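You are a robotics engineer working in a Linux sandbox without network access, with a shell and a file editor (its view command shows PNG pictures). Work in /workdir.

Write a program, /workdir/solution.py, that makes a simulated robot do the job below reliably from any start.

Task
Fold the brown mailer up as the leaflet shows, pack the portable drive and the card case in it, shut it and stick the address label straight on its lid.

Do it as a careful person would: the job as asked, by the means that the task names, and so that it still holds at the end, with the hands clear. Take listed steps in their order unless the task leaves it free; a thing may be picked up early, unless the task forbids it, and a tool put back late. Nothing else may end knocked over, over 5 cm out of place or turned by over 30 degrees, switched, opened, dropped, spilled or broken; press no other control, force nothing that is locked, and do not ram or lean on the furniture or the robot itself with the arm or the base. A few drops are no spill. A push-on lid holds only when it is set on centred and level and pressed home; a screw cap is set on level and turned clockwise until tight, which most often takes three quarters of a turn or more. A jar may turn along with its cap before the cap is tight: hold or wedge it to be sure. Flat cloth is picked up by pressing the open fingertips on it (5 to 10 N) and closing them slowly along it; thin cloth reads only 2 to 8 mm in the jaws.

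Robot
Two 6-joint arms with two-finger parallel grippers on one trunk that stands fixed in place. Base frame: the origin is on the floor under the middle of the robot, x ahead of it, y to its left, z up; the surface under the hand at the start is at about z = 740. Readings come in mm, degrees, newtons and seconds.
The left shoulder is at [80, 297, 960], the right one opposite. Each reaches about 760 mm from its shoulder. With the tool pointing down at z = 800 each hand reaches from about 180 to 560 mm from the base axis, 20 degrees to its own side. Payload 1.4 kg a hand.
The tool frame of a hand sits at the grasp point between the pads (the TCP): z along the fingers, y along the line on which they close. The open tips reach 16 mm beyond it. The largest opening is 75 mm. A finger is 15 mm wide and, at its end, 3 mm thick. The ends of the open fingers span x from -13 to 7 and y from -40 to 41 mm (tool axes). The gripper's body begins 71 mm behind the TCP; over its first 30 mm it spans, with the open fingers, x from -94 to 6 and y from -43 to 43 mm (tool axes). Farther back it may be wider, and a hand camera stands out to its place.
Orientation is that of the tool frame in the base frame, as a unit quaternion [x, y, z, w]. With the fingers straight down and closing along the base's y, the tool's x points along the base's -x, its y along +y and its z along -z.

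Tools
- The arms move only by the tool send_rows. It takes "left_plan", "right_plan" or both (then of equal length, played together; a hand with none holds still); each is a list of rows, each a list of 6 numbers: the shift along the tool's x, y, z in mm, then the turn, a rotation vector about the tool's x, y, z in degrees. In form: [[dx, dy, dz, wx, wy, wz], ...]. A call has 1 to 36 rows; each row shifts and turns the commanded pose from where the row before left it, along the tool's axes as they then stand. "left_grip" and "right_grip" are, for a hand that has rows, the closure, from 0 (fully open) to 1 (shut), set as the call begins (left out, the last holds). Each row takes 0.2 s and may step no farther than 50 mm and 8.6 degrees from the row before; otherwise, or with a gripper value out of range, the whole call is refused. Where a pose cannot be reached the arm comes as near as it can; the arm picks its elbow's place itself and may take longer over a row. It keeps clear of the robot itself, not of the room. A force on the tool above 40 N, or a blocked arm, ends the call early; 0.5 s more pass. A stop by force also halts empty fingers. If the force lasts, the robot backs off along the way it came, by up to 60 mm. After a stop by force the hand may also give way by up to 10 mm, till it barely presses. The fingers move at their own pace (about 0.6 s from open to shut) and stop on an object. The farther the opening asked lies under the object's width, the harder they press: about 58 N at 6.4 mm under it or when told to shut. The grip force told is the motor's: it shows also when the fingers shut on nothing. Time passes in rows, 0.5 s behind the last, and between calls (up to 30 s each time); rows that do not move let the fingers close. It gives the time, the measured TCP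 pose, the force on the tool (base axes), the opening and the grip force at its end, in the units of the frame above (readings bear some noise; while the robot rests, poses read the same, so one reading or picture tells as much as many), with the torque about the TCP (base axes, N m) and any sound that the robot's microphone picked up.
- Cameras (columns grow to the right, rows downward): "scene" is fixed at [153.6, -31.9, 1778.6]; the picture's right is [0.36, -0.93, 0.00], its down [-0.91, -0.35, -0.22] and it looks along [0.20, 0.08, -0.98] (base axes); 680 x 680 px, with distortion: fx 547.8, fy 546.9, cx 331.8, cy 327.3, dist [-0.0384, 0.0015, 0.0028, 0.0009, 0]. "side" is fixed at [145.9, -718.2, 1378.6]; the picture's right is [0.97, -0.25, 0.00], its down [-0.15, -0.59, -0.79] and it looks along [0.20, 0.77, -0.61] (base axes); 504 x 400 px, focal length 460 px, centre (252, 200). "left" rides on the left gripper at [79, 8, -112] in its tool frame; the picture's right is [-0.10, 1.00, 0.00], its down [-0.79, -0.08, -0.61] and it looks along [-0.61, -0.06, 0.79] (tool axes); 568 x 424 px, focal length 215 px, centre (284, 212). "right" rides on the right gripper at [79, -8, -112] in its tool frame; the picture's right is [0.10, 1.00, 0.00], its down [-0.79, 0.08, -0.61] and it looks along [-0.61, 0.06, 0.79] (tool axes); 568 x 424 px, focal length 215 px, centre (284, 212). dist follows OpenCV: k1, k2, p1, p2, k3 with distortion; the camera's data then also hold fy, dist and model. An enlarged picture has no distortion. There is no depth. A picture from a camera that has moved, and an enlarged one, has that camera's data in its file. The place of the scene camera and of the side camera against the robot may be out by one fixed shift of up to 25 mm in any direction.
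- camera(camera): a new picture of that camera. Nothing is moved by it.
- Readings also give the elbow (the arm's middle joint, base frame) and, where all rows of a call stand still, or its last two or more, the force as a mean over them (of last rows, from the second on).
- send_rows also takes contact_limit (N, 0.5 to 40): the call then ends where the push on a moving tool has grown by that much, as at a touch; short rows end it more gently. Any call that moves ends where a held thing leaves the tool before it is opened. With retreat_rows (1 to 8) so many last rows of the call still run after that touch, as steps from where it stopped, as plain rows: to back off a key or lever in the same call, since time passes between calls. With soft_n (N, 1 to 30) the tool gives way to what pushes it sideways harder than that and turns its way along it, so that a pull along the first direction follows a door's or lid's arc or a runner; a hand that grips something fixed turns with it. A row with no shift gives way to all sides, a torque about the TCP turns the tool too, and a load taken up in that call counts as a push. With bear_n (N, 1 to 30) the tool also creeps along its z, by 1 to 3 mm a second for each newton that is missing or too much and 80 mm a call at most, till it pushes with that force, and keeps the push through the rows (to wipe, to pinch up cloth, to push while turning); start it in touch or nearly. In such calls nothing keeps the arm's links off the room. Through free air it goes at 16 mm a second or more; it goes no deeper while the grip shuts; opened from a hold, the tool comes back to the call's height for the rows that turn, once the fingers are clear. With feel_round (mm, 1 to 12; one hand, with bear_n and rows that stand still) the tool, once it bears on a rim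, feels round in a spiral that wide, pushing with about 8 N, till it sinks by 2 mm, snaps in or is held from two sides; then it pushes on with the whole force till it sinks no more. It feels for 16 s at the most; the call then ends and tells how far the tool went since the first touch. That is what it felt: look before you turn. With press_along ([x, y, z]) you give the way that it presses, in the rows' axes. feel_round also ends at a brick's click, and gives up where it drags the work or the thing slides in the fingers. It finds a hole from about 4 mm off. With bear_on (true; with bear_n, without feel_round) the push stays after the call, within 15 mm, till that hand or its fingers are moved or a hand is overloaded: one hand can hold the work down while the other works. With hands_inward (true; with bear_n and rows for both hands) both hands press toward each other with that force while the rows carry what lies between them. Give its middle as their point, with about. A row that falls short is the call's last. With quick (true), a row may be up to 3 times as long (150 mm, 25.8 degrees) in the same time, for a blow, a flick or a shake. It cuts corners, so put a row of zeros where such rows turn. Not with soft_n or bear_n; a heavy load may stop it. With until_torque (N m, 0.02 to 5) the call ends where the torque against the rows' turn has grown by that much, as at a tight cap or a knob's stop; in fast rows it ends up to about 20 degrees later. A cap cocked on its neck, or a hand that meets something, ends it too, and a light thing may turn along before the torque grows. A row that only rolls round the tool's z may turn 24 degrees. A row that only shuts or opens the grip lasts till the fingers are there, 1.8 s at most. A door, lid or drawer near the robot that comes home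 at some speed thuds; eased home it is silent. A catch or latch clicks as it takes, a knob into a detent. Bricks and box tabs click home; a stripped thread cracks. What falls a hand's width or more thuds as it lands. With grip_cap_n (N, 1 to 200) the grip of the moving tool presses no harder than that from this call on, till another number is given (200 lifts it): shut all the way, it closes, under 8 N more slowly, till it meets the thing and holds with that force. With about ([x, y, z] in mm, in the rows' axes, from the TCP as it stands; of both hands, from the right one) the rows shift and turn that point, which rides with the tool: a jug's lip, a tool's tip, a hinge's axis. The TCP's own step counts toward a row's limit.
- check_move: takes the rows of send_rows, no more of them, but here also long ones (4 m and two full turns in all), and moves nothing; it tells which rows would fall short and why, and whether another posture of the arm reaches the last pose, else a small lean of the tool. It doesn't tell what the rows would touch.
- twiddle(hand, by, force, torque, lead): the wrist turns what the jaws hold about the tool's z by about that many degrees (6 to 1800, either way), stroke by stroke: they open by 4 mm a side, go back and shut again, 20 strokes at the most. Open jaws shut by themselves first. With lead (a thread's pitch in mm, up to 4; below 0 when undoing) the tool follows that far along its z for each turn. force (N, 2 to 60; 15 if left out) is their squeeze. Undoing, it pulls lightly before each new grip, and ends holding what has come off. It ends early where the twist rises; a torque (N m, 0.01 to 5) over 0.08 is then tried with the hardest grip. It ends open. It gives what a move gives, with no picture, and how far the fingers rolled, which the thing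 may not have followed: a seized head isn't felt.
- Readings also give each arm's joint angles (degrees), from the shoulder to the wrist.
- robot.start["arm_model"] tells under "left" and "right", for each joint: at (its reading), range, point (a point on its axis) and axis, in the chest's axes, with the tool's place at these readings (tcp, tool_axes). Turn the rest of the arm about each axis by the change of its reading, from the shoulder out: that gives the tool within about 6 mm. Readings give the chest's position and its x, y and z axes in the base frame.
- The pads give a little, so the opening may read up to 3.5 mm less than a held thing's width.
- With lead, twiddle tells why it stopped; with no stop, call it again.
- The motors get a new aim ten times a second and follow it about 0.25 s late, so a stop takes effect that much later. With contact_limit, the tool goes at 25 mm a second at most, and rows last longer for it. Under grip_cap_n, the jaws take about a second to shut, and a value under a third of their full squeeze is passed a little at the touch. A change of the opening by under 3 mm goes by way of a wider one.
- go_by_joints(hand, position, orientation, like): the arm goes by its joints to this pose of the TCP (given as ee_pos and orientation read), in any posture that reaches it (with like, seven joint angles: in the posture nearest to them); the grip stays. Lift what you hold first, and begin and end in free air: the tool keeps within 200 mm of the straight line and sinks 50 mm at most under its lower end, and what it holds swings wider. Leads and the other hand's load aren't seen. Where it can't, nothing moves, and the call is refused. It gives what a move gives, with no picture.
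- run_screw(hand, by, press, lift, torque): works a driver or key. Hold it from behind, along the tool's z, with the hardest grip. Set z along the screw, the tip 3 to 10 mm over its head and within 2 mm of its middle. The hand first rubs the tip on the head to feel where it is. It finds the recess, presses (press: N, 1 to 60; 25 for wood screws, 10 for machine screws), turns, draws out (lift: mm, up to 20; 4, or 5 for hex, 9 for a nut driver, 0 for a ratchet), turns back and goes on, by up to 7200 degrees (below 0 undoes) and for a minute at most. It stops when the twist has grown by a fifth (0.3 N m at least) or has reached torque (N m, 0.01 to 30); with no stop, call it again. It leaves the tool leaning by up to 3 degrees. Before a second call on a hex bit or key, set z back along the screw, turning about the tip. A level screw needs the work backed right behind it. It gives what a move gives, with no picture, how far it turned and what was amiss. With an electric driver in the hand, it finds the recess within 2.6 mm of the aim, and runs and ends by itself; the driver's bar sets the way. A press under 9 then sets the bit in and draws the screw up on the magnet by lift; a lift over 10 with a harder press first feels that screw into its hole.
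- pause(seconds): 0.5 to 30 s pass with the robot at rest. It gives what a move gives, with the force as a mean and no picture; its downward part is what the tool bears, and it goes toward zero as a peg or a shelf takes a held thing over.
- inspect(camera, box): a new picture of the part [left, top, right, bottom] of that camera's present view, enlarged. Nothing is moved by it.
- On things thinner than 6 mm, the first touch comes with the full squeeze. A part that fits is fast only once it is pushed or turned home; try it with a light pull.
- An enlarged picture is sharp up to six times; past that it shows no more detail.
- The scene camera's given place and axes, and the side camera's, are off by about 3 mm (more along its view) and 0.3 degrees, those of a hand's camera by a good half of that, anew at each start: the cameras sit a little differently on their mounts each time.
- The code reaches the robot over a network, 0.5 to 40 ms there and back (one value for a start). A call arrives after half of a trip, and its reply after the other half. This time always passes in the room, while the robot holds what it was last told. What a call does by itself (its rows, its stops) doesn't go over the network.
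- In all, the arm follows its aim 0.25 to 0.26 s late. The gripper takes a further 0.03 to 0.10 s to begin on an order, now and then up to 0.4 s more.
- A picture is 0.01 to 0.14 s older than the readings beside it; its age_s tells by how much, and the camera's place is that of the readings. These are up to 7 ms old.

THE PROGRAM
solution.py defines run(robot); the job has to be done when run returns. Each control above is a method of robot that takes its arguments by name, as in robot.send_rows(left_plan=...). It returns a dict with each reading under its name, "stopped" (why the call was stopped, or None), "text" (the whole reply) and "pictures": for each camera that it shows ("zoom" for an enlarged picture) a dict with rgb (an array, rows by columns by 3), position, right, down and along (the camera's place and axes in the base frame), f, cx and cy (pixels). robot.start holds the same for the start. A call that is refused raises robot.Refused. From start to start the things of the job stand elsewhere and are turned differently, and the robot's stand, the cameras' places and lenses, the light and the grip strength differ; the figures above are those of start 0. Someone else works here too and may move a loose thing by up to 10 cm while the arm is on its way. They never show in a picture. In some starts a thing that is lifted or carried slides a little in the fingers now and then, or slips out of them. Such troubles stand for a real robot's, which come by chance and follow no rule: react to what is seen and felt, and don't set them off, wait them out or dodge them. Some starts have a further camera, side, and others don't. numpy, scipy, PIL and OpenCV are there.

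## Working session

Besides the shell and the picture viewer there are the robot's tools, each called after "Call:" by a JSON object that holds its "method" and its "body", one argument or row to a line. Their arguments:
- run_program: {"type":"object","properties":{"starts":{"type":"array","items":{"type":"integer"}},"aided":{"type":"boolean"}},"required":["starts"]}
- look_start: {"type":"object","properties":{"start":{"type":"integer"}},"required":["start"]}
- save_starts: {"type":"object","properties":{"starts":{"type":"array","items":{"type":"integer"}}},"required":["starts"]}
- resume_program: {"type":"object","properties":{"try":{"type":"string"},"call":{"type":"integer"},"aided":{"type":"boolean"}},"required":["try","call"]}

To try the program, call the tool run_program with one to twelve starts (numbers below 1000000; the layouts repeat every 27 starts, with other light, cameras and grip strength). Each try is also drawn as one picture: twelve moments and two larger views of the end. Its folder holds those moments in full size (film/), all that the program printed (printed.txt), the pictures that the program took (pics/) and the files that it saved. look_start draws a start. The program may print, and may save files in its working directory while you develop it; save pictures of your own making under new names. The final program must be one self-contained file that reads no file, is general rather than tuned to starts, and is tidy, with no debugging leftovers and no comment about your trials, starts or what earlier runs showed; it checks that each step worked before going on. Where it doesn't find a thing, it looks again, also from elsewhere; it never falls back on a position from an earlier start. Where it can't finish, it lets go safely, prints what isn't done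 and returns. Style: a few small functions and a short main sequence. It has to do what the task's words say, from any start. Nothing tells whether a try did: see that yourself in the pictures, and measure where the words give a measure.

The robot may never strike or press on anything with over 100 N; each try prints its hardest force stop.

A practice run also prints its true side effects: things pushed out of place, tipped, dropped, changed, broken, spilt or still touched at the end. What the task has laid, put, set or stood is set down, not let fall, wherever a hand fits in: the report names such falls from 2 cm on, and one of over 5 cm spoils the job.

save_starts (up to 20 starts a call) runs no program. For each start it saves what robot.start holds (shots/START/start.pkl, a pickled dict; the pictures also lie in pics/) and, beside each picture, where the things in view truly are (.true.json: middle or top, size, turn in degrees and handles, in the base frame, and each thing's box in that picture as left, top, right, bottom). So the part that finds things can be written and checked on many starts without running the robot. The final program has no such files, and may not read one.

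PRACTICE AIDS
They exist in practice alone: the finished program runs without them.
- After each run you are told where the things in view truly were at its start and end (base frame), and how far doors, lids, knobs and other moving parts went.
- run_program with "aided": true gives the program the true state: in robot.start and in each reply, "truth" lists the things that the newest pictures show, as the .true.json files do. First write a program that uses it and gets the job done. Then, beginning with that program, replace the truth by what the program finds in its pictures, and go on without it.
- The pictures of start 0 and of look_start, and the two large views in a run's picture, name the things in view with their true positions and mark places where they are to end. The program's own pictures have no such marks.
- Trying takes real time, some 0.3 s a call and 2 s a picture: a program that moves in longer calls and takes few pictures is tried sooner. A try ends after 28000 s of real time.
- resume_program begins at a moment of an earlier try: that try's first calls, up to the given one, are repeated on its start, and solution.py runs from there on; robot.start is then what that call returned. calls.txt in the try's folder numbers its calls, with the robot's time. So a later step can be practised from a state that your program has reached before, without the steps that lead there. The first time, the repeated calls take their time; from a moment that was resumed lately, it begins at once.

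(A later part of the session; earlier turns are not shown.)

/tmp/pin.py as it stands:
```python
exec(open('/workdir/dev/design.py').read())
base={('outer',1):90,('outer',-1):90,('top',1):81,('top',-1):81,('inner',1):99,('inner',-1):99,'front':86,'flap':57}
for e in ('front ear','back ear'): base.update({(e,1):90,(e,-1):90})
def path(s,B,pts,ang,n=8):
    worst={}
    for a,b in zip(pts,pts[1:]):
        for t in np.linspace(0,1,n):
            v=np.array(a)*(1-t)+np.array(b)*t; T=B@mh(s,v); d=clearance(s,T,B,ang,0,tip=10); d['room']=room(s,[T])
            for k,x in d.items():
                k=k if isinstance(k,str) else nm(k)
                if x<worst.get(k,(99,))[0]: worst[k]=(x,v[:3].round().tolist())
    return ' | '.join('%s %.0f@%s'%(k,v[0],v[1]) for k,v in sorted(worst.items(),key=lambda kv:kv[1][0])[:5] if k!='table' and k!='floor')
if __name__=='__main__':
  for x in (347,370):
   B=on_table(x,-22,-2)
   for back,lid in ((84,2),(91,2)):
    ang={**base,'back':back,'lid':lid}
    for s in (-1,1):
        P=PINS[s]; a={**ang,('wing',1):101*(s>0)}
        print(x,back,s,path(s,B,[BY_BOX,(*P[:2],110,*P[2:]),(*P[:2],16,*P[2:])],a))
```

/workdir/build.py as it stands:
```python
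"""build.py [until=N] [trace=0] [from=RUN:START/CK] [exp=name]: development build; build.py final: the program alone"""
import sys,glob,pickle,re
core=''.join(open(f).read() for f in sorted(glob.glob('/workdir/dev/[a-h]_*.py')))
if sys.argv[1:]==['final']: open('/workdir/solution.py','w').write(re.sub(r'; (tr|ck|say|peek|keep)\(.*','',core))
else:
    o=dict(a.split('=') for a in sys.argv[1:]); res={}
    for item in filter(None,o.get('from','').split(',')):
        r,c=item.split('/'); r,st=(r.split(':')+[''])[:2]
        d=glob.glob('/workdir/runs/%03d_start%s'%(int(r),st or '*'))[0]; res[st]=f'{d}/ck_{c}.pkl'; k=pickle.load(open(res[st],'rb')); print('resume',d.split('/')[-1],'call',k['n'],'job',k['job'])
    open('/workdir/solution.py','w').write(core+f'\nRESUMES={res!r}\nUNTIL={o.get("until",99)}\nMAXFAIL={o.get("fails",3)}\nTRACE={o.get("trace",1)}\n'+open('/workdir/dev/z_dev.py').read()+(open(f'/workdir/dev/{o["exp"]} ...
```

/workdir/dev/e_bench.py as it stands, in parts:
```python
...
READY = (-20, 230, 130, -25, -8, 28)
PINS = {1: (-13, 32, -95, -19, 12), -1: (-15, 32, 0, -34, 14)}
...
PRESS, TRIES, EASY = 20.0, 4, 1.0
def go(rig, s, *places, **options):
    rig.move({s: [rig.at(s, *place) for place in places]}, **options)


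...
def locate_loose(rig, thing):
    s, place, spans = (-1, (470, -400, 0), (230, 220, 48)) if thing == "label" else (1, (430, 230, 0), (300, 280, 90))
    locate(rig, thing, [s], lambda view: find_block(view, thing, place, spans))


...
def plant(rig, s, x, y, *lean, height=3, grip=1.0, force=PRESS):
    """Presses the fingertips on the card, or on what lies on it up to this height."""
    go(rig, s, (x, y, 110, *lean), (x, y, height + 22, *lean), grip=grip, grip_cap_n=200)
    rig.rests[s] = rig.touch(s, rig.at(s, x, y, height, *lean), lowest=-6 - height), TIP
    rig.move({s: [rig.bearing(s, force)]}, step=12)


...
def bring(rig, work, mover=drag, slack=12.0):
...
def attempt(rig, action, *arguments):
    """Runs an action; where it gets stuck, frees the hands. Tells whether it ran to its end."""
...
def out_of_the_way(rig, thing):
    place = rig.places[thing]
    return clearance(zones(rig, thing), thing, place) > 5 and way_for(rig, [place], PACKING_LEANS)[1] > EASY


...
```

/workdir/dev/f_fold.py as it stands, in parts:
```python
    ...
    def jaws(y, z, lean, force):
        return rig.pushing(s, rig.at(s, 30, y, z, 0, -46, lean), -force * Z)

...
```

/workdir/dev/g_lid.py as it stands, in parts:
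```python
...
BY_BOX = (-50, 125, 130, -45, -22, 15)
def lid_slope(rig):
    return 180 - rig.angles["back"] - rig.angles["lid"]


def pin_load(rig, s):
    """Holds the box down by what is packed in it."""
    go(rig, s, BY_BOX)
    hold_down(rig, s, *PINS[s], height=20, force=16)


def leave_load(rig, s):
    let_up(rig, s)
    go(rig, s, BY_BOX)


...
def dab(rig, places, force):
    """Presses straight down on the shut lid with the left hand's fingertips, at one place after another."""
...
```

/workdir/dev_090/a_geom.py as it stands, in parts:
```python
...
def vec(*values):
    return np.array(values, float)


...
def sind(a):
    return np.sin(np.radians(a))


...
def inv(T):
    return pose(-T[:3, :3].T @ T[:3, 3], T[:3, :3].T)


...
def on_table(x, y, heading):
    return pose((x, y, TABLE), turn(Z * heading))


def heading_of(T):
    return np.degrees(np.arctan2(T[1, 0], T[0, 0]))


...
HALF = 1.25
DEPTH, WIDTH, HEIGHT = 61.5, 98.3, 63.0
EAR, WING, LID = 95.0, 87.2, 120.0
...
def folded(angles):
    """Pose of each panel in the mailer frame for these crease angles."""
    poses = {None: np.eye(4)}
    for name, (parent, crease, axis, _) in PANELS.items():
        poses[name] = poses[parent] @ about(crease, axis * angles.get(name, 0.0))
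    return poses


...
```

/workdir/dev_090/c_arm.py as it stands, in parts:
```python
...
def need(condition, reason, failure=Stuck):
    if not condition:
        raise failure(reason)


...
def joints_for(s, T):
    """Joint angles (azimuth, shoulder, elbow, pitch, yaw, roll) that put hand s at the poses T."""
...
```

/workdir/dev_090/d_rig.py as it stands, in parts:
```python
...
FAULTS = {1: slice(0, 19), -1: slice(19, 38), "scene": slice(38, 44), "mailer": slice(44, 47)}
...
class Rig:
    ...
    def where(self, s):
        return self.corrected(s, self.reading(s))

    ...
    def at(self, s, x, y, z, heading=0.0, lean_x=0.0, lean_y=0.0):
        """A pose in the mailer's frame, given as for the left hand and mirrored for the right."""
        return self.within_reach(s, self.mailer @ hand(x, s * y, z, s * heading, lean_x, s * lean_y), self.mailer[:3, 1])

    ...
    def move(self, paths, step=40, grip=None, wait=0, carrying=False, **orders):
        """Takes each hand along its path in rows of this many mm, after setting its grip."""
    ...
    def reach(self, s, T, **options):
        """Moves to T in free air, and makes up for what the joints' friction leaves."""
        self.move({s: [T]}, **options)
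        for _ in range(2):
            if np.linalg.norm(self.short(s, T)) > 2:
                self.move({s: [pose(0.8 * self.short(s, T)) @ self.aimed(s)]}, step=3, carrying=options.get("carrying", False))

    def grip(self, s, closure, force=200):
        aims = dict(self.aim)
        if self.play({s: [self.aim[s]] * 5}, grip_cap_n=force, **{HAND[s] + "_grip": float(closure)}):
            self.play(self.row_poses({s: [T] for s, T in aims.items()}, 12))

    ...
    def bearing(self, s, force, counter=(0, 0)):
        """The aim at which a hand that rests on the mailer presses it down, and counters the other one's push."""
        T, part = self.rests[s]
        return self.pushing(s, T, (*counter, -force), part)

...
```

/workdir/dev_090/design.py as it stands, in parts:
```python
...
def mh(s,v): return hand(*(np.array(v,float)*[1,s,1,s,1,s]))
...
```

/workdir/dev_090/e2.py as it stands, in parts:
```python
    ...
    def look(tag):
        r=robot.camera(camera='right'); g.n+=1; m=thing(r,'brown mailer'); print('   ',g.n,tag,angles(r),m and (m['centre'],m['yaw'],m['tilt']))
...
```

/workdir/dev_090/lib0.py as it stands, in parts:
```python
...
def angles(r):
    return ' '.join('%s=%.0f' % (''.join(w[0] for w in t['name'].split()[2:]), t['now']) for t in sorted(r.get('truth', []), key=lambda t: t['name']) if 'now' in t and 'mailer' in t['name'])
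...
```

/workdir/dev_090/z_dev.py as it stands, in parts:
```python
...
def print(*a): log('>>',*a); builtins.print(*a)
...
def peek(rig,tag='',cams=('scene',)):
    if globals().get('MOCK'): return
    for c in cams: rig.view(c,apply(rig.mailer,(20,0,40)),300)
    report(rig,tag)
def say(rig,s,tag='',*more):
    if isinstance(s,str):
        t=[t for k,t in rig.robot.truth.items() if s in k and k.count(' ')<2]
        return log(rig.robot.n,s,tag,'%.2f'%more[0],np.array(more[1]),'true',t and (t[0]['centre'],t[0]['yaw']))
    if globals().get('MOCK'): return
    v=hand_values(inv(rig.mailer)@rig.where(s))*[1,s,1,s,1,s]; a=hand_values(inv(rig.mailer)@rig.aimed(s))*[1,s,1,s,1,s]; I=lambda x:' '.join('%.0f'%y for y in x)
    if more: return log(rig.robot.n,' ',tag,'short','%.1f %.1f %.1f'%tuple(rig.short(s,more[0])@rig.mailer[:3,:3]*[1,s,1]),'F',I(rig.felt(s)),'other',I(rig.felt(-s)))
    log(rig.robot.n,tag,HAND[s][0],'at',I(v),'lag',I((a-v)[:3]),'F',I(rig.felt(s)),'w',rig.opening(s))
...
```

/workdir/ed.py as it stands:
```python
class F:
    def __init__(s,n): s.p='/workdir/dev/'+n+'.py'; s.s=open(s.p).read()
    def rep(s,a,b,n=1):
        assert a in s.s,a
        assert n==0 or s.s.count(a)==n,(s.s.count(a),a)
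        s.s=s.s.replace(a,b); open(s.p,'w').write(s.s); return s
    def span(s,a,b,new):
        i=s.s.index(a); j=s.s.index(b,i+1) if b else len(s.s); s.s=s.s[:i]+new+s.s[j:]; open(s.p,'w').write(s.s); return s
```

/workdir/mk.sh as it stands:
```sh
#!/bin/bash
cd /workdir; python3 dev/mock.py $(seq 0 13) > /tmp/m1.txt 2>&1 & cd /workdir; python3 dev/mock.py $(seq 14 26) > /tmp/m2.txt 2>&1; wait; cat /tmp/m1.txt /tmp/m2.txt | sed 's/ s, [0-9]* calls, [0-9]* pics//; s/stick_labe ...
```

```bash
cd /workdir && for s in 161 188 185; do echo "--- $s"; grep -v "head pan" runs/091_start$s/log.txt | grep -B9 -A9 -E "jaws missed|not where it was" | sed -E 's/ [a-zA-Z]+=[-0-9]+\(seen [-0-9]+\)//g' | cut -c1-170; done
```

```text
--- 161
849 drive scene 0.94 [338.  141.3  -5. ] true ([338.0, 142.0, 749.0], -5.0)
852 drive 1 0.96 [338.  144.7  -5. ] true ([338.0, 142.0, 749.0], -5.0)
854 drive 1 0.95 [338.  144.1  -5. ] true ([338.0, 142.0, 749.0], -5.0)
861 gripped l at -34 165 5 -3 -28 2 lag 1 -0 1 F -0 -1 1 w 53.4
870 set l at 4 -26 5 0 -28 -0 lag 0 -2 1 F -1 1 -0 w 59.7
873 drive in box 0.96 [369.5 -45.3  -2. ] true ([368.0, -48.0, 752.0], -2.0)
876 card case 1 0.96 [561.2 315.1  -1. ] true ([561.0, 315.0, 748.0], -1.0)
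878 card case 1 0.95 [558.5 313.2  -1. ] true ([555.0, 309.0, 748.0], -1.0)
885 gripped l at 183 340 5 1 -28 -1 lag -2 1 1 F 0 0 0 w 0.0
>> Backing off, as the jaws missed the card case.
886 stuck  box 365 -21 -2 err -1 -0 -0  
893 card case in box -0.40 [349.1  55.8  22. ] true ([497.0, 258.0, 748.0], 7.0)
895 card case in box -0.30 [336.4  49.   36. ] true ([497.0, 258.0, 748.0], 7.0)
899 look pack/inside_box q0.93 box 365 -21 -2 err -1 0 -0 
901 card case scene 0.93 [496.7 256.6   7. ] true ([497.0, 258.0, 748.0], 7.0)
904 card case 1 0.96 [497.3 259.9   6. ] true ([497.0, 258.0, 748.0], 7.0)
906 card case 1 0.96 [497.9 259.2   7. ] true ([497.0, 258.0, 748.0], 7.0)
913 gripped l at 122 286 4 9 -28 -4 lag 1 -1 2 F -1 0 0 w 45.2
923 set l at 2 35 4 -0 -28 0 lag 2 -0 -1 F -0 -1 7 w 52.1
--- 188
44 card case 1 0.96 [504.5 102.7 -32. ] true ([506.0, 100.0, 748.0], -31.0)
51 gripped l at 189 229 5 -19 -27 9 lag -0 -0 1 F 0 0 1 w 45.1
59 set l at 196 446 2 13 -27 -6 lag 0 0 1 F -0 -0 -0 w 52.1
62 card case 1 0.96 [563.2 316.3   0. ] true ([566.0, 313.0, 748.0], 1.0)
64 card case 1 0.96 [563.8 317.7   0. ] true ([566.0, 313.0, 748.0], 1.0)
64 drive goal 25.50 [570. 243.   0.] true ([247.0, 194.0, 749.0], -140.0)
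66 drive 1 0.96 [245.4 195.3  41. ] true ([247.0, 194.0, 749.0], -140.0)
68 drive 1 0.96 [245.5 196.   41. ] true ([247.0, 194.0, 749.0], -140.0)
75 gripped l at -86 261 8 -126 20 4 lag 1 1 1 F 1 0 -0 w 0.0
>> Backing off, as the jaws missed the drive.
76 stuck  box 270 -78 -13 err -0 -0 0  
80 drive goal 25.50 [570. 243.   0.] true ([282.0, 246.0, 749.0], -137.0)
82 drive 1 0.96 [280.3 247.4  43. ] true ([282.0, 246.0, 749.0], -137.0)
84 drive 1 0.96 [279.6 248.   43. ] true ([282.0, 246.0, 749.0], -137.0)
91 gripped l at -62 321 9 56 -5 -31 lag -1 -0 -0 F -0 0 1 w 55.2
99 set l at 221 380 7 13 -28 -7 lag 0 -0 -3 F 0 0 0 w 60.4
102 drive 1 0.96 [570.6 243.7  -3. ] true ([573.0, 243.0, 749.0], 177.0)
104 drive 1 0.96 [567.9 247.8  -3. ] true ([573.0, 243.0, 749.0], 177.0)
108 look clear_bench q0.98 box 270 -78 -13 err -0 0 0  
--- 185
89 drive scene 0.92 [572.7 295.3  -4. ] true ([572.0, 295.0, 759.0], 0.0)
91 drive 1 0.47 [584.2 293.3   2. ] true ([572.0, 295.0, 759.0], 0.0)
93 drive scene 0.92 [572.7 295.3  -4. ] true ([572.0, 295.0, 759.0], 0.0)
95 drive 1 0.44 [584.2 292.7   1. ] true ([572.0, 295.0, 759.0], 0.0)
97 drive scene 0.92 [572.7 295.3  -4. ] true ([572.0, 295.0, 759.0], 0.0)
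99 drive 1 0.47 [584.2 292.7   3. ] true ([572.0, 295.0, 759.0], 0.0)
101 drive scene 0.92 [573.4 295.3  -4. ] true ([572.0, 295.0, 759.0], 0.0)
103 drive 1 0.44 [584.9 292.7   1. ] true ([572.0, 295.0, 759.0], 0.0)
105 drive scene 0.92 [572.7 295.3  -4. ] true ([572.0, 295.0, 759.0], 0.0)
>> Backing off, as the drive is not where it was seen.
106 stuck  box 362 -162 3 err -1 -1 -0  
108 card case goal 25.50 [560. 217.   0.] true ([502.0, 290.0, 748.0], -178.0)
110 card case 1 0.77 [499.9 289.5   3. ] true ([502.0, 290.0, 748.0], -178.0)
112 card case 1 0.87 [497.8 290.3   3. ] true ([502.0, 290.0, 748.0], -178.0)
119 gripped l at 156 445 5 0 -28 0 lag 1 1 1 F 0 0 1 w 45.1
128 set l at 214 370 -1 -3 -27 2 lag 1 -0 1 F -3 1 3 w 52.2
131 card case 1 0.95 [565.3 218.4  -1. ] true ([566.0, 218.0, 748.0], 179.0)
133 card case 1 0.96 [563.9 219.1  -1. ] true ([566.0, 218.0, 748.0], 179.0)
137 look clear_bench q0.98 box 362 -162 3 err -1 -1 -0  
```

```bash
cd /workdir && cat > /tmp/pin3.py <<'E'
__name__='x'; exec(open('/tmp/pin.py').read())
for x,h in ((347,1),(370,-10)):
   B=on_table(x,-22,h)
   for back,lid in ((84,2),(91,2)):
    ang={**base,'back':back,'lid':lid}
    for s,P in ((-1,PINS[-1]),(1,PINS[1]),(1,(-13,32,-90,-24,12))):
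        a={**ang,('wing',1):101*(s>0)}
        print(x,back,s,path(s,B,[BY_BOX,(P[0]-4,110,84,*P[2:]),(P[0]-4,P[1]+20,78,*P[2:]),(*P[:2],60,*P[2:]),(*P[:2],16,*P[2:])],a))
print('lug')
for x,y,h in ((335,-22,1),(347,-22,1),(370,-22,-10),(412,-15,-8),(412,-15,8),(400,-190,15),(400,78,0)):
   B=on_table(x,y,h); ang={**base,'back':91,'lid':2,('wing',1):101,('wing',-1):101}
   for ly in (20,30):
     pts=[BY_BOX,(-67,22,90,-90,-4,ly),(-64,22,42,-90,-4,ly)]
     print(x,y,h,ly,path(1,B,pts,ang), joints_for(1,(B@mh(1,pts[-1]))[None]).round())
E
python3 /tmp/pin3.py
```

```text
347 84 -1 room 2@[-19.0, 52.0, 78.0] | front 6@[-15.0, 32.0, 16.0] | slab 7@[-19.0, 52.0, 78.0] | iR 10@[-15.0, 32.0, 16.0] | tR 10@[-15.0, 32.0, 16.0]
347 84 1 front 9@[-13.0, 32.0, 16.0] | room 14@[-50.0, 125.0, 130.0] | wL 21@[-16.0, 49.0, 75.0] | iL 22@[-17.0, 85.0, 81.0]
347 84 1 front 3@[-13.0, 32.0, 16.0] | room 13@[-45.0, 123.0, 123.0] | tL 21@[-17.0, 85.0, 81.0] | iL 22@[-17.0, 85.0, 81.0]
347 91 -1 flap -1@[-19.0, 60.0, 79.0] | arm:flap 0@[-15.0, 32.0, 22.0] | room 2@[-19.0, 52.0, 78.0] | front 6@[-15.0, 32.0, 16.0] | slab 7@[-19.0, 52.0, 78.0]
347 91 1 arm:flap 2@[-13.0, 32.0, 29.0] | flap 4@[-26.0, 114.0, 97.0] | front 9@[-13.0, 32.0, 16.0] | room 14@[-50.0, 125.0, 130.0] | wL 14@[-16.0, 46.0, 73.0]
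347 91 1 front 3@[-13.0, 32.0, 16.0] | flap 8@[-26.0, 114.0, 97.0] | room 13@[-45.0, 123.0, 123.0] | wL 14@[-15.0, 43.0, 70.0] | arm:flap 14@[-13.0, 32.0, 16.0]
370 84 -1 room 1@[-19.0, 110.0, 84.0] | slab 4@[-19.0, 110.0, 84.0] | front 6@[-15.0, 32.0, 16.0] | iR 10@[-15.0, 32.0, 16.0] | tR 10@[-15.0, 32.0, 16.0]
370 84 1 front 9@[-13.0, 32.0, 16.0] | arm:flap 11@[-13.0, 32.0, 35.0] | wL 21@[-16.0, 49.0, 75.0] | iL 22@[-17.0, 85.0, 81.0]
370 84 1 front 3@[-13.0, 32.0, 16.0] | tL 21@[-17.0, 85.0, 81.0] | iL 22@[-17.0, 85.0, 81.0]
370 91 -1 flap -1@[-19.0, 60.0, 79.0] | arm:flap 0@[-15.0, 32.0, 16.0] | room 1@[-19.0, 110.0, 84.0] | slab 4@[-19.0, 110.0, 84.0] | front 6@[-15.0, 32.0, 16.0]
370 91 1 arm:flap -1@[-13.0, 32.0, 16.0] | flap 4@[-26.0, 114.0, 97.0] | front 9@[-13.0, 32.0, 16.0] | wL 14@[-16.0, 46.0, 73.0]
370 91 1 arm:flap 0@[-13.0, 32.0, 22.0] | front 3@[-13.0, 32.0, 16.0] | flap 8@[-26.0, 114.0, 97.0] | wL 14@[-15.0, 43.0, 70.0]
lug
335 -22 1 20 front -1@[-64.0, 22.0, 42.0] | room 13@[-55.0, 96.0, 119.0] | flap 13@[-60.0, 66.0, 107.0] | arm:flap 17@[-64.0, 22.0, 42.0] | wL 29@[-64.0, 22.0, 42.0] [[-55.  24. 120.  17.   8.  33.]]
335 -22 1 30 front -1@[-64.0, 22.0, 42.0] | room 12@[-55.0, 96.0, 119.0] | flap 15@[-60.0, 66.0, 107.0] | arm:flap 19@[-64.0, 22.0, 42.0] | wL 24@[-64.0, 22.0, 42.0] [[-52.  20. 130.   3.  14.  34.]]
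347 -22 1 20 front -1@[-64.0, 22.0, 42.0] | flap 13@[-60.0, 66.0, 107.0] | room 13@[-52.0, 110.0, 124.0] | arm:flap 15@[-64.0, 22.0, 42.0] | wL 29@[-64.0, 22.0, 42.0] [[-53.  25. 118.  18.   8.  34.]]
347 -22 1 30 front -1@[-64.0, 22.0, 42.0] | room 13@[-52.0, 110.0, 124.0] | flap 15@[-60.0, 66.0, 107.0] | arm:flap 18@[-64.0, 22.0, 42.0] | wL 24@[-64.0, 22.0, 42.0] [[-50.  21. 128.   5.  15.  35.]]
370 -22 -10 20 front -1@[-64.0, 22.0, 42.0] | arm:flap 6@[-64.0, 22.0, 42.0] | flap 13@[-60.0, 66.0, 107.0] | room 28@[-50.0, 125.0, 130.0] | wL 29@[-64.0, 22.0, 42.0] [[-48.  27. 115.  22.  13.  50.]]
370 -22 -10 30 front -1@[-64.0, 22.0, 42.0] | arm:flap 5@[-64.0, 22.0, 42.0] | flap 15@[-60.0, 66.0, 107.0] | wL 24@[-64.0, 22.0, 42.0] | room 28@[-50.0, 125.0, 130.0] [[-44.  24. 122.  13.  22.  52.]]
412 -15 -8 20 front -1@[-64.0, 22.0, 42.0] | arm:flap 4@[-64.0, 22.0, 42.0] | flap 13@[-60.0, 66.0, 107.0] | wL 29@[-64.0, 22.0, 42.0] | room 39@[-50.0, 125.0, 130.0] [[-43.  32. 107.  26.  14.  53.]]
412 -15 -8 30 front -1@[-64.0, 22.0, 42.0] | arm:flap 3@[-64.0, 22.0, 42.0] | flap 15@[-60.0, 66.0, 107.0] | wL 24@[-64.0, 22.0, 42.0] | room 39@[-50.0, 125.0, 130.0] [[-39.  29. 114.  17.  23.  55.]]
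412 -15 8 20 front -1@[-64.0, 22.0, 42.0] | flap 13@[-60.0, 66.0, 107.0] | arm:flap 15@[-64.0, 22.0, 42.0] | room 20@[-50.0, 125.0, 130.0] | wL 29@[-64.0, 22.0, 42.0] [[-46.  32. 107.  22.   8.  34.]]
412 -15 8 30 front -1@[-64.0, 22.0, 42.0] | flap 15@[-60.0, 66.0, 107.0] | arm:flap 18@[-64.0, 22.0, 42.0] | room 20@[-50.0, 125.0, 130.0] | wL 24@[-64.0, 22.0, 42.0] [[-43.  28. 117.   8.  15.  35.]]
400 -190 15 20 front -1@[-64.0, 22.0, 42.0] | flap 13@[-60.0, 66.0, 107.0] | room 14@[-50.0, 125.0, 130.0] | wL 29@[-64.0, 22.0, 42.0] | arm:flap 34@[-64.0, 22.0, 42.0] [[-61.  64.  48.  47.   1.  13.]]
400 -190 15 30 front -1@[-64.0, 22.0, 42.0] | room 14@[-50.0, 125.0, 130.0] | flap 15@[-60.0, 66.0, 107.0] | wL 24@[-64.0, 22.0, 42.0] | arm:flap 34@[-64.0, 22.0, 49.0] [[-61.  53.  73.  24.   3.  13.]]
400 78 0 20 front -1@[-64.0, 22.0, 42.0] | arm:flap 4@[-64.0, 22.0, 42.0] | flap 13@[-60.0, 66.0, 107.0] | room 24@[-50.0, 125.0, 130.0] | wL 29@[-64.0, 22.0, 42.0] [[-34.  20. 125.  20.  14.  54.]]
400 78 0 30 front -1@[-64.0, 22.0, 42.0] | arm:flap 2@[-64.0, 22.0, 42.0] | flap 15@[-60.0, 66.0, 107.0] | wL 24@[-64.0, 22.0, 42.0] | room 24@[-50.0, 125.0, 130.0] [[-29.  18. 132.  11.  24.  57.]]
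```

```bash
cd /workdir && cat > /tmp/e.py <<'E'
from ed import F
e=F('e_bench')
e.rep('''    return on_table(x, y, 12 * (work == "label"))
''','''    askew = np.clip(heading_of(rig.mailer), -11, 1)
    return on_table(x, y, {"packing": askew, "lid": askew, "label": 12}.get(work, 0))
''')
e.rep('''        plant(rig, s, *spot, height=20 if rig.packed else 3, force=9)''','''        plant(rig, s, *spot, force=9)''')
e.rep('''        if not out_of_the_way(rig, thing):
            attempt(rig, set_aside, thing)
''','''        if not out_of_the_way(rig, thing) and not attempt(rig, set_aside, thing):
            locate_loose(rig, thing)
''')
g=F('g_lid')
g.rep('''BESIDE_BOX = (-40, 230, 130, 0, -28, 0)

''','''BESIDE_BOX = (-40, 230, 130, 0, -28, 0)
BY_BOX = (-50, 125, 130, -45, -22, 15)


def lug(rig, goal):
    """Takes the open box by its front wall and slides it along."""
    lean = rig.angles["front"] - 90
    over, on_wall = [(height * sind(lean) - DEPTH, 22, height, -90, lean, 20) for height in (90, 42)]
    go(rig, 1, BY_BOX, over, grip=0.6)
    rig.reach(1, rig.at(1, *on_wall), step=10)
    rig.grip(1, 1, force=20); say(rig, 1, 'on wall')
    rig.reach(1, goal @ inv(rig.mailer) @ rig.where(1), step=6)
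    rig.mean[FAULTS["mailer"]] = *goal[:2, 3], heading_of(goal); say(rig, 1, 'lugged')
    rig.grip(1, 0.6)
    go(rig, 1, over, BY_BOX, step=15)

''')
g.rep('''LID_END = 244.6
BY_BOX = (-50, 125, 130, -45, -22, 15)
''','''LID_END = 244.6
''')
g.rep('bring(rig, "packing", slack=9)','bring(rig, "packing", lug, 9)')
g.rep('''    bring(rig, "lid")
    pin_load(rig, -1)''','''    bring(rig, "lid", lug)
    pin_load(rig, -1)''')
g.rep('''    bring(rig, "lid")
    back_stop''','''    bring(rig, "lid", lug)
    back_stop''')
g.rep('''def crimp_wing(rig, s):
''','''def squeeze_wing(rig, s, out):
''')
g.rep('''        lid = rig.mailer @ folded(rig.angles)["lid"]
        tip = vec(182, (WING + beyond) * s, HALF + ahead - opening / 2)''','''        lid = rig.mailer @ folded({**rig.angles, "back": min(rig.angles["back"], 86)})["lid"]
        tip = vec(182, (WING + beyond + out) * s, HALF + ahead - opening / 2)''')
g.rep('''    bring(rig, "lid")
    pin_load(rig, -s)
    rig.move({s: [jaws(-18''','''    rig.move({s: [jaws(-18''')
g.rep('''for ahead, beyond, force in swing]}, step=8)
''','''for ahead, beyond, force in swing]}, step=8); say(rig, s, 'swung'); peek(rig, 'swung', ['scene', -s])
''')
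g.rep('''    go(rig, s, READY)
    leave_load(rig, -s)

''','''    go(rig, s, READY)


def crimped(rig, s):
    return {("wing", s): 97, "lid": 0, "back": rig.angles["back"]}


def crimp_wing(rig, s):
    """Tries again nearer to the wing's edge where the lid was pushed along, else farther from it."""
    bring(rig, "lid", lug)
    pin_load(rig, -s)
    out = 0.0
    for _ in range(TRIES):
        squeeze_wing(rig, s, out)
        rig.look([s, "scene"], crimped(rig, s), {("wing", s): 10}, crease=("wing", s))
        if rig.angles["wing", s] > 60:
            break
        out += 4 if lid_slope(rig) < 91 else -4
    leave_load(rig, -s)

''')
g.rep('''88, crimp_wing, {("wing", s): 97, "lid": 0, "back": rig.angles["back"]})''','''88, crimp_wing, crimped(rig, s))''')
g.rep('''with the left hand's fingertips, at one place after another."""''','''with the left hand's fingertips, at one place after another.
    Returns how much too high the lid was met."""''')
g.rep('''        rig.move({1: way + [rig.bearing(1, force)]}, step=6, wait=2)
''','''        rig.move({1: way + [rig.bearing(1, force)]}, step=6, wait=2)
    return level; say(rig, 1, 'x')
''')
g.rep("    return level; say(rig, 1, 'x')\n","    return level\n")
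g.rep('''    dab(rig, [(-40, 0)], 9)
''','''    gap = dab(rig, [(-40, 0)], 9); say(rig, 1, 'gap %.1f' % gap)
''')
g.rep('''need(lid_slope(rig) < 6, "the lid does not stay down")''','''need(gap < 8 and lid_slope(rig) < 6, "the lid does not stay down")''')
E
python3 -c "import sys; sys.path.insert(0,'.'); exec(open('/tmp/e.py').read())" && python3 build.py trace=0 fails=12 && ./mk.sh 330
```

```text
start 0: 1067 ['d 570,345 c25', 'c 560,275 c22', 'c 560,275 c22'] [[307, -25, 0], [408, 40, 0], [400, 170, 0], [408, 40, 0]]
start 1: 1032 ['d 570,370 c19'] [[385, -30, 0], [408, -25, 0], [400, 78, 0], [408, -25, 0]]
start 2: 1035 ['d 570,413 c25'] [[385, 31, 0], [408, 47, 0], [400, 180, 0], [408, 47, 0]]
    put_in/carry: slabl 6; 
start 3: 1043 ['d 570,276 c25', 'c 560,206 c22'] [[385, -100, 0], [408, -25, 0], [400, 33, 0], [408, -25, 0]]
start 4: 1045 ['c 560,338 c25', 'd 570,268 c22'] [[367, -42, 0], [408, -24, 0], [400, 110, 0], [408, -24, 0]]
    blank1@0.1: leaflet 0; blank1@0.2: leaflet 1; blank1@0.3: leaflet 3; blank1@0.4: leaflet 6; 
start 5: 1051 ['c 560,292 c23', 'd 570,222 c22'] [[328, -100, 0], [408, -25, 0], [400, 21, 0], [408, -25, 0]]
start 6: 1047 ['c 560,339 c25', 'd 570,269 c22'] [[310, -51, 0], [408, -25, 0], [400, 80, 0], [408, -25, 0]]
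start 7: 1058 ['c 560,343 c23', 'd 570,273 c22'] [[283, -57, 0], [390, -25, 0], [390, 49, 0], [390, -25, 0]]
start 8: 1050 ['c 560,342 c25', 'd 570,272 c22'] [[385, -48, 0], [408, -25, 0], [400, 33, 0], [408, -25, 0]]
start 9: 1038 ['d 570,408 c25'] [[385, 26, 0], [408, 30, 0], [400, 160, 0], [408, 30, 0]]
start 10: 1043 ['c 560,338 c25', 'd 560,278 c12'] [[385, -25, 0], [408, -25, 0], [400, 57, 0], [408, -25, 0]]
start 11: 1013 ['d 570,342 c25', 'c 560,272 c22'] [[385, -48, 0], [408, -25, 0]]
    blank1@0.1: leaflet 1; blank1@0.2: leaflet 5; 
start 12: 1018 ['c 560,307 c23', 'd 570,237 c22'] [[388, -93, 0], [408, -25, 0]]
start 13: 1046 ['d 570,288 c25', 'c 560,218 c22'] [[376, -100, 0], [408, -25, 0], [400, 12, 0], [408, -25, 0]]
start 14: 1015 ['c 560,307 c20', 'd 610,237 c22'] [[427, -93, 0], [408, -25, 0]]
start 15: 1026 ['d 570,345 c25', 'c 560,275 c22'] [[408, -25, 0], [400, 77, 0], [408, -25, 0]]
start 16: 1050 ['d 590,399 c20', 'c 560,329 c22'] [[385, -3, 0], [408, 54, 0], [400, 184, 0], [408, 54, 0]]
start 17: 1046 ['c 560,304 c23', 'd 570,234 c22'] [[367, -96, 0], [408, -25, 0], [400, 22, 0], [408, -25, 0]]
    blank1@0.1: leaflet 0; blank1@0.2: leaflet 0; blank1@0.3: leaflet 2; blank1@0.4: leaflet 5; 
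start 18: 1051 ['d 570,339 c25', 'c 560,269 c22'] [[328, -51, 0], [408, 34, 0], [400, 164, 0], [408, 34, 0]]
    blank1@0.1: feeder 3; 
start 19: 1045 ['d 570,337 c25', 'c 560,267 c22'] [[370, -33, 0], [408, -8, 0], [400, 122, 0], [408, -8, 0]]
start 20: 1034 ['d 560,418 c13'] [[433, -25, 0], [408, -25, 0], [400, 70, 0], [408, -25, 0]]
start 21: 1038 ['d 670,327 c24'] [[385, -63, 0], [408, -25, 0], [400, 74, 0], [408, -25, 0]]
    put_in/carry: slabl 6; 
start 22: 1027 ['c 560,316 c23', 'd 570,246 c22', 'd 570,246 c22'] [[322, -84, 0], [408, -25, 0]]
    blank1@0.4: leaflet 6; blank1@0.5: leaflet 6; blank1@0.6: leaflet 6; blank1@0.7: leaflet 6; 
start 23: 1047 ['c 560,286 c23', 'd 570,216 c20'] [[379, -85, 0], [408, -25, 0], [400, 41, 0], [408, -25, 0]]
start 24: 1022 ['c 560,280 c23', 'd 570,210 c22'] [[292, -100, 0], [399, -25, 0]]
start 25: 1048 ['c 560,301 c23', 'd 570,231 c22'] [[331, -99, 0], [408, -25, 0], [400, 0, 0], [408, -25, 0]]
start 26: 1053 ['c 560,310 c23', 'd 570,240 c22'] [[325, -90, 0], [408, -25, 0], [400, 48, 0], [408, -25, 0]]
```

Call:
{"method": "run_program", "body": {
  "starts": [213,196,212,195,189,207,211,215,214,194,205,191],
  "aided": true
}}

```text
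start 213: the program ran to its end; ended at 1607 s after 996 calls; force stops 0; side effects: none; picture: runs/092_start213/film.png
truly, at the start (base frame, mm): brown mailer middle [224.0, -161.0, 741.0], turned -90.0 degrees; portable drive middle [224.0, 128.0, 749.0], turned -130.0 degrees; brown mailer inside top [228.0, -161.0, 743.0], turned -90.0 degrees; card case middle [488.0, 110.0, 748.0], turned 178.0 degrees; address label middle [342.0, -538.0, 815.0], turned -62.0 degrees; brown mailer right outer wall middle [225.0, -291.0, 741.0], turned to 0.0 degrees (shut 90.0, open 0.0); brown mailer left wall top middle [223.0, 4.0, 741.0], turned to 0.0 degrees (shut 90.0, open 0.0); brown mailer right wall top middle [225.0, -326.0, 741.0], turned to 0.0 degrees (shut 90.0, open 0.0); brown mailer right back ear middle [317.0, -283.0, 741.0], turned to 0.0 degrees (shut 90.0, open 0.0); brown mailer left inner wall middle [223.0, 38.0, 741.0], turned to 0.0 degrees (shut 90.0, open 0.0); brown mailer left outer wall middle [223.0, -31.0, 741.0], turned to 0.0 degrees (shut 90.0, open 0.0); brown mailer left back ear middle [315.0, -38.0, 741.0], turned to 0.0 degrees (shut 90.0, open 0.0); brown mailer right inner wall middle [225.0, -360.0, 741.0], turned to 0.0 degrees (shut 90.0, open 0.0); brown mailer right front ear middle [133.0, -284.0, 741.0], turned to -0.0 degrees (shut 90.0, open 0.0); brown mailer back wall middle [317.0, -160.0, 741.0], turned to -0.0 degrees (shut 90.0, open 0.0); brown mailer right lid wing middle [410.0, -270.0, 741.0], turned to 0.0 degrees (shut 90.0, open 0.0)
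truly, at the end (base frame, mm): brown mailer middle [495.0, -25.0, 741.0], turned -79.0 degrees; portable drive middle [506.0, -54.0, 752.0], turned 12.0 degrees; brown mailer inside top [499.0, -25.0, 743.0], turned -79.0 degrees; card case middle [494.0, 9.0, 751.0], turned -169.0 degrees; address label middle [496.0, -47.0, 804.0], turned -79.0 degrees; brown mailer right wall top middle [514.0, -119.0, 805.0], turned to 78.2 degrees (shut 90.0, open 0.0); brown mailer left wall top middle [476.0, 68.0, 805.0], turned to 83.0 degrees (shut 90.0, open 0.0); brown mailer right front ear middle [477.0, -126.0, 774.0], turned to 89.5 degrees (shut 90.0, open 0.0); leaflet middle [640.0, -179.0, 889.0], turned -91.0 degrees; brown mailer right outer wall middle [514.0, -122.0, 773.0], turned to 89.7 degrees (shut 90.0, open 0.0); brown mailer left outer wall middle [475.0, 71.0, 773.0], turned to 89.6 degrees (shut 90.0, open 0.0); brown mailer right inner wall middle [513.0, -115.0, 775.0], turned to 101.0 degrees (shut 90.0, open 0.0); brown mailer left back ear middle [509.0, 74.0, 771.0], turned to 89.6 degrees (shut 90.0, open 0.0); brown mailer left inner wall middle [477.0, 64.0, 774.0], turned to 96.3 degrees (shut 90.0, open 0.0); brown mailer right lid wing middle [511.0, -106.0, 779.0], turned to 100.7 degrees (shut 90.0, open 0.0); brown mailer left lid wing middle [479.0, 56.0, 779.0], turned to 101.2 degrees (shut 90.0, open 0.0)
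truly, parts that move: brown mailer right outer wall turns from 90 (shut) to 0 (open) degrees: 0 at the start, -2.2 to 91 on the way, 89.7 at the end; brown mailer left wall top turns from 90 (shut) to 0 (open) degrees: 0 at the start, -2 to 90 on the way, 83 at the end; brown mailer right wall top turns from 90 (shut) to 0 (open) degrees: 0 at the start, -5 to 80.3 on the way, 78.2 at the end; brown mailer right back ear turns from 90 (shut) to 0 (open) degrees: 0 at the start, -24.8 to 136 on the way, 89.6 at the end; brown mailer left inner wall turns from 90 (shut) to 0 (open) degrees: 0 at the start, -0.1 to 110.8 on the way, 96.3 at the end; brown mailer left outer wall turns from 90 (shut) to 0 (open) degrees: 0 at the start, -0.1 to 90.4 on the way, 89.6 at the end; brown mailer left back ear turns from 90 (shut) to 0 (open) degrees: 0 at the start, -17.5 to 134.5 on the way, 89.6 at the end; brown mailer right inner wall turns from 90 (shut) to 0 (open) degrees: 0 at the start, 0 to 119.8 on the way, 101 at the end
done: calls 996 t=1606 real 1750 cpu 71

start 196: the program ran to its end; ended at 1587 s after 1052 calls; force stops 0; side effects: none; picture: runs/092_start196/film.png
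truly, at the start (base frame, mm): brown mailer middle [273.0, -30.0, 741.0], turned -56.0 degrees; portable drive middle [301.0, 253.0, 749.0], turned -35.0 degrees; brown mailer inside top [277.0, -28.0, 743.0], turned -56.0 degrees; card case middle [461.0, 330.0, 748.0], turned -52.0 degrees; address label middle [419.0, -412.0, 815.0], turned -104.0 degrees; brown mailer right outer wall middle [345.0, -138.0, 741.0], turned to 0.0 degrees (shut 90.0, open 0.0); brown mailer right wall top middle [364.0, -167.0, 741.0], turned to 0.0 degrees (shut 90.0, open 0.0); brown mailer right front ear middle [265.0, -183.0, 741.0], turned to -0.0 degrees (shut 90.0, open 0.0); brown mailer right inner wall middle [383.0, -196.0, 741.0], turned to 0.0 degrees (shut 90.0, open 0.0); brown mailer right back ear middle [417.0, -81.0, 741.0], turned to 0.0 degrees (shut 90.0, open 0.0); brown mailer left back ear middle [282.0, 123.0, 741.0], turned to 0.0 degrees (shut 90.0, open 0.0); brown mailer front wall middle [196.0, -81.0, 741.0], turned to 0.0 degrees (shut 90.0, open 0.0); brown mailer left lid wing middle [367.0, 165.0, 741.0], turned to 0.0 degrees (shut 90.0, open 0.0); brown mailer back wall middle [351.0, 22.0, 741.0], turned to -0.0 degrees (shut 90.0, open 0.0); brown mailer left wall top middle [182.0, 108.0, 741.0], turned to 0.0 degrees (shut 90.0, open 0.0); brown mailer left inner wall middle [163.0, 136.0, 741.0], turned to 0.0 degrees (shut 90.0, open 0.0)
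truly, at the end (base frame, mm): brown mailer middle [495.0, -20.0, 741.0], turned -78.0 degrees; portable drive middle [506.0, -45.0, 752.0], turned 12.0 degrees; brown mailer inside top [499.0, -19.0, 743.0], turned -78.0 degrees; card case middle [492.0, 14.0, 751.0], turned 11.0 degrees; address label middle [498.0, -41.0, 804.0], turned -79.0 degrees; brown mailer right wall top middle [514.0, -113.0, 805.0], turned to 81.2 degrees (shut 90.0, open 0.0); brown mailer left wall top middle [475.0, 73.0, 805.0], turned to 85.7 degrees (shut 90.0, open 0.0); brown mailer right front ear middle [478.0, -120.0, 774.0], turned to 89.5 degrees (shut 90.0, open 0.0); brown mailer right outer wall middle [515.0, -116.0, 773.0], turned to 89.6 degrees (shut 90.0, open 0.0); brown mailer left outer wall middle [475.0, 77.0, 773.0], turned to 89.6 degrees (shut 90.0, open 0.0); brown mailer right inner wall middle [513.0, -109.0, 775.0], turned to 98.1 degrees (shut 90.0, open 0.0); brown mailer left back ear middle [508.0, 80.0, 771.0], turned to 89.6 degrees (shut 90.0, open 0.0); brown mailer right lid wing middle [512.0, -101.0, 779.0], turned to 100.5 degrees (shut 90.0, open 0.0); brown mailer left inner wall middle [476.0, 70.0, 774.0], turned to 93.7 degrees (shut 90.0, open 0.0); brown mailer left lid wing middle [478.0, 61.0, 779.0], turned to 100.6 degrees (shut 90.0, open 0.0); brown mailer left front ear middle [439.0, 66.0, 774.0], turned to 89.5 degrees (shut 90.0, open 0.0)
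truly, parts that move: brown mailer right outer wall turns from 90 (shut) to 0 (open) degrees: 0 at the start, -3.8 to 90.5 on the way, 89.6 at the end; brown mailer right wall top turns from 90 (shut) to 0 (open) degrees: 0 at the start, -0.2 to 83.6 on the way, 81.2 at the end; brown mailer right front ear turns from 90 (shut) to 0 (open) degrees: -0 at the start, -25.6 to 136.6 on the way, 89.5 at the end; brown mailer right inner wall turns from 90 (shut) to 0 (open) degrees: 0 at the start, 0 to 124 on the way, 98.1 at the end; brown mailer right back ear turns from 90 (shut) to 0 (open) degrees: 0 at the start, -14.4 to 133.5 on the way, 89.6 at the end; brown mailer left back ear turns from 90 (shut) to 0 (open) degrees: 0 at the start, -14.4 to 135.8 on the way, 89.6 at the end; brown mailer front wall turns from 90 (shut) to 0 (open) degrees: 0 at the start, 0 to 145.5 on the way, 84.2 at the end; brown mailer left lid wing turns from 90 (shut) to 0 (open) degrees: 0 at the start, -27.1 to 168.1 on the way, 100.6 at the end
Backing off, as stopped in row 20 (left hand): the held thing left the tool; the commanded pose is now the measured one.
done: calls 1052 t=1586 real 1697 cpu 70

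start 212: the program ran to its end; ended at 1515 s after 986 calls; force stops 0; side effects: none; picture: runs/092_start212/film.png
truly, at the start (base frame, mm): brown mailer middle [363.0, -161.0, 741.0], turned -87.0 degrees; portable drive middle [282.0, 264.0, 749.0], turned 84.0 degrees; brown mailer inside top [367.0, -160.0, 743.0], turned -87.0 degrees; card case middle [442.0, 268.0, 748.0], turned -168.0 degrees; address label middle [477.0, -413.0, 815.0], turned -85.0 degrees; brown mailer front wall middle [271.0, -165.0, 741.0], turned to 0.0 degrees (shut 90.0, open 0.0); brown mailer left inner wall middle [354.0, 38.0, 741.0], turned to 0.0 degrees (shut 90.0, open 0.0); brown mailer right front ear middle [278.0, -287.0, 741.0], turned to -0.0 degrees (shut 90.0, open 0.0); brown mailer right outer wall middle [369.0, -290.0, 741.0], turned to 0.0 degrees (shut 90.0, open 0.0); brown mailer left wall top middle [356.0, 4.0, 741.0], turned to 0.0 degrees (shut 90.0, open 0.0); brown mailer right wall top middle [371.0, -325.0, 741.0], turned to 0.0 degrees (shut 90.0, open 0.0); brown mailer right inner wall middle [373.0, -360.0, 741.0], turned to 0.0 degrees (shut 90.0, open 0.0); brown mailer left outer wall middle [357.0, -31.0, 741.0], turned to 0.0 degrees (shut 90.0, open 0.0); brown mailer right back ear middle [461.0, -279.0, 741.0], turned to 0.0 degrees (shut 90.0, open 0.0); brown mailer back wall middle [457.0, -156.0, 741.0], turned to -0.0 degrees (shut 90.0, open 0.0); brown mailer left front ear middle [266.0, -43.0, 741.0], turned to -0.0 degrees (shut 90.0, open 0.0)
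truly, at the end (base frame, mm): brown mailer middle [489.0, -24.0, 741.0], turned -79.0 degrees; portable drive middle [502.0, -49.0, 752.0], turned 12.0 degrees; brown mailer inside top [493.0, -23.0, 743.0], turned -79.0 degrees; address label middle [496.0, -42.0, 805.0], turned -79.0 degrees; brown mailer right wall top middle [508.0, -118.0, 805.0], turned to 79.0 degrees (shut 90.0, open 0.0); brown mailer left wall top middle [470.0, 69.0, 805.0], turned to 85.2 degrees (shut 90.0, open 0.0); brown mailer right front ear middle [471.0, -125.0, 774.0], turned to 89.5 degrees (shut 90.0, open 0.0); brown mailer right outer wall middle [508.0, -121.0, 773.0], turned to 89.7 degrees (shut 90.0, open 0.0); brown mailer left outer wall middle [469.0, 72.0, 773.0], turned to 89.6 degrees (shut 90.0, open 0.0); brown mailer right inner wall middle [507.0, -114.0, 775.0], turned to 100.2 degrees (shut 90.0, open 0.0); brown mailer left back ear middle [503.0, 76.0, 771.0], turned to 89.6 degrees (shut 90.0, open 0.0); brown mailer left inner wall middle [471.0, 65.0, 774.0], turned to 94.1 degrees (shut 90.0, open 0.0); brown mailer right lid wing middle [505.0, -105.0, 779.0], turned to 101.3 degrees (shut 90.0, open 0.0); label feeder middle [515.0, -410.0, 777.0], turned -85.0 degrees; brown mailer left lid wing middle [473.0, 56.0, 779.0], turned to 102.6 degrees (shut 90.0, open 0.0); brown mailer left front ear middle [433.0, 62.0, 774.0], turned to 89.5 degrees (shut 90.0, open 0.0)
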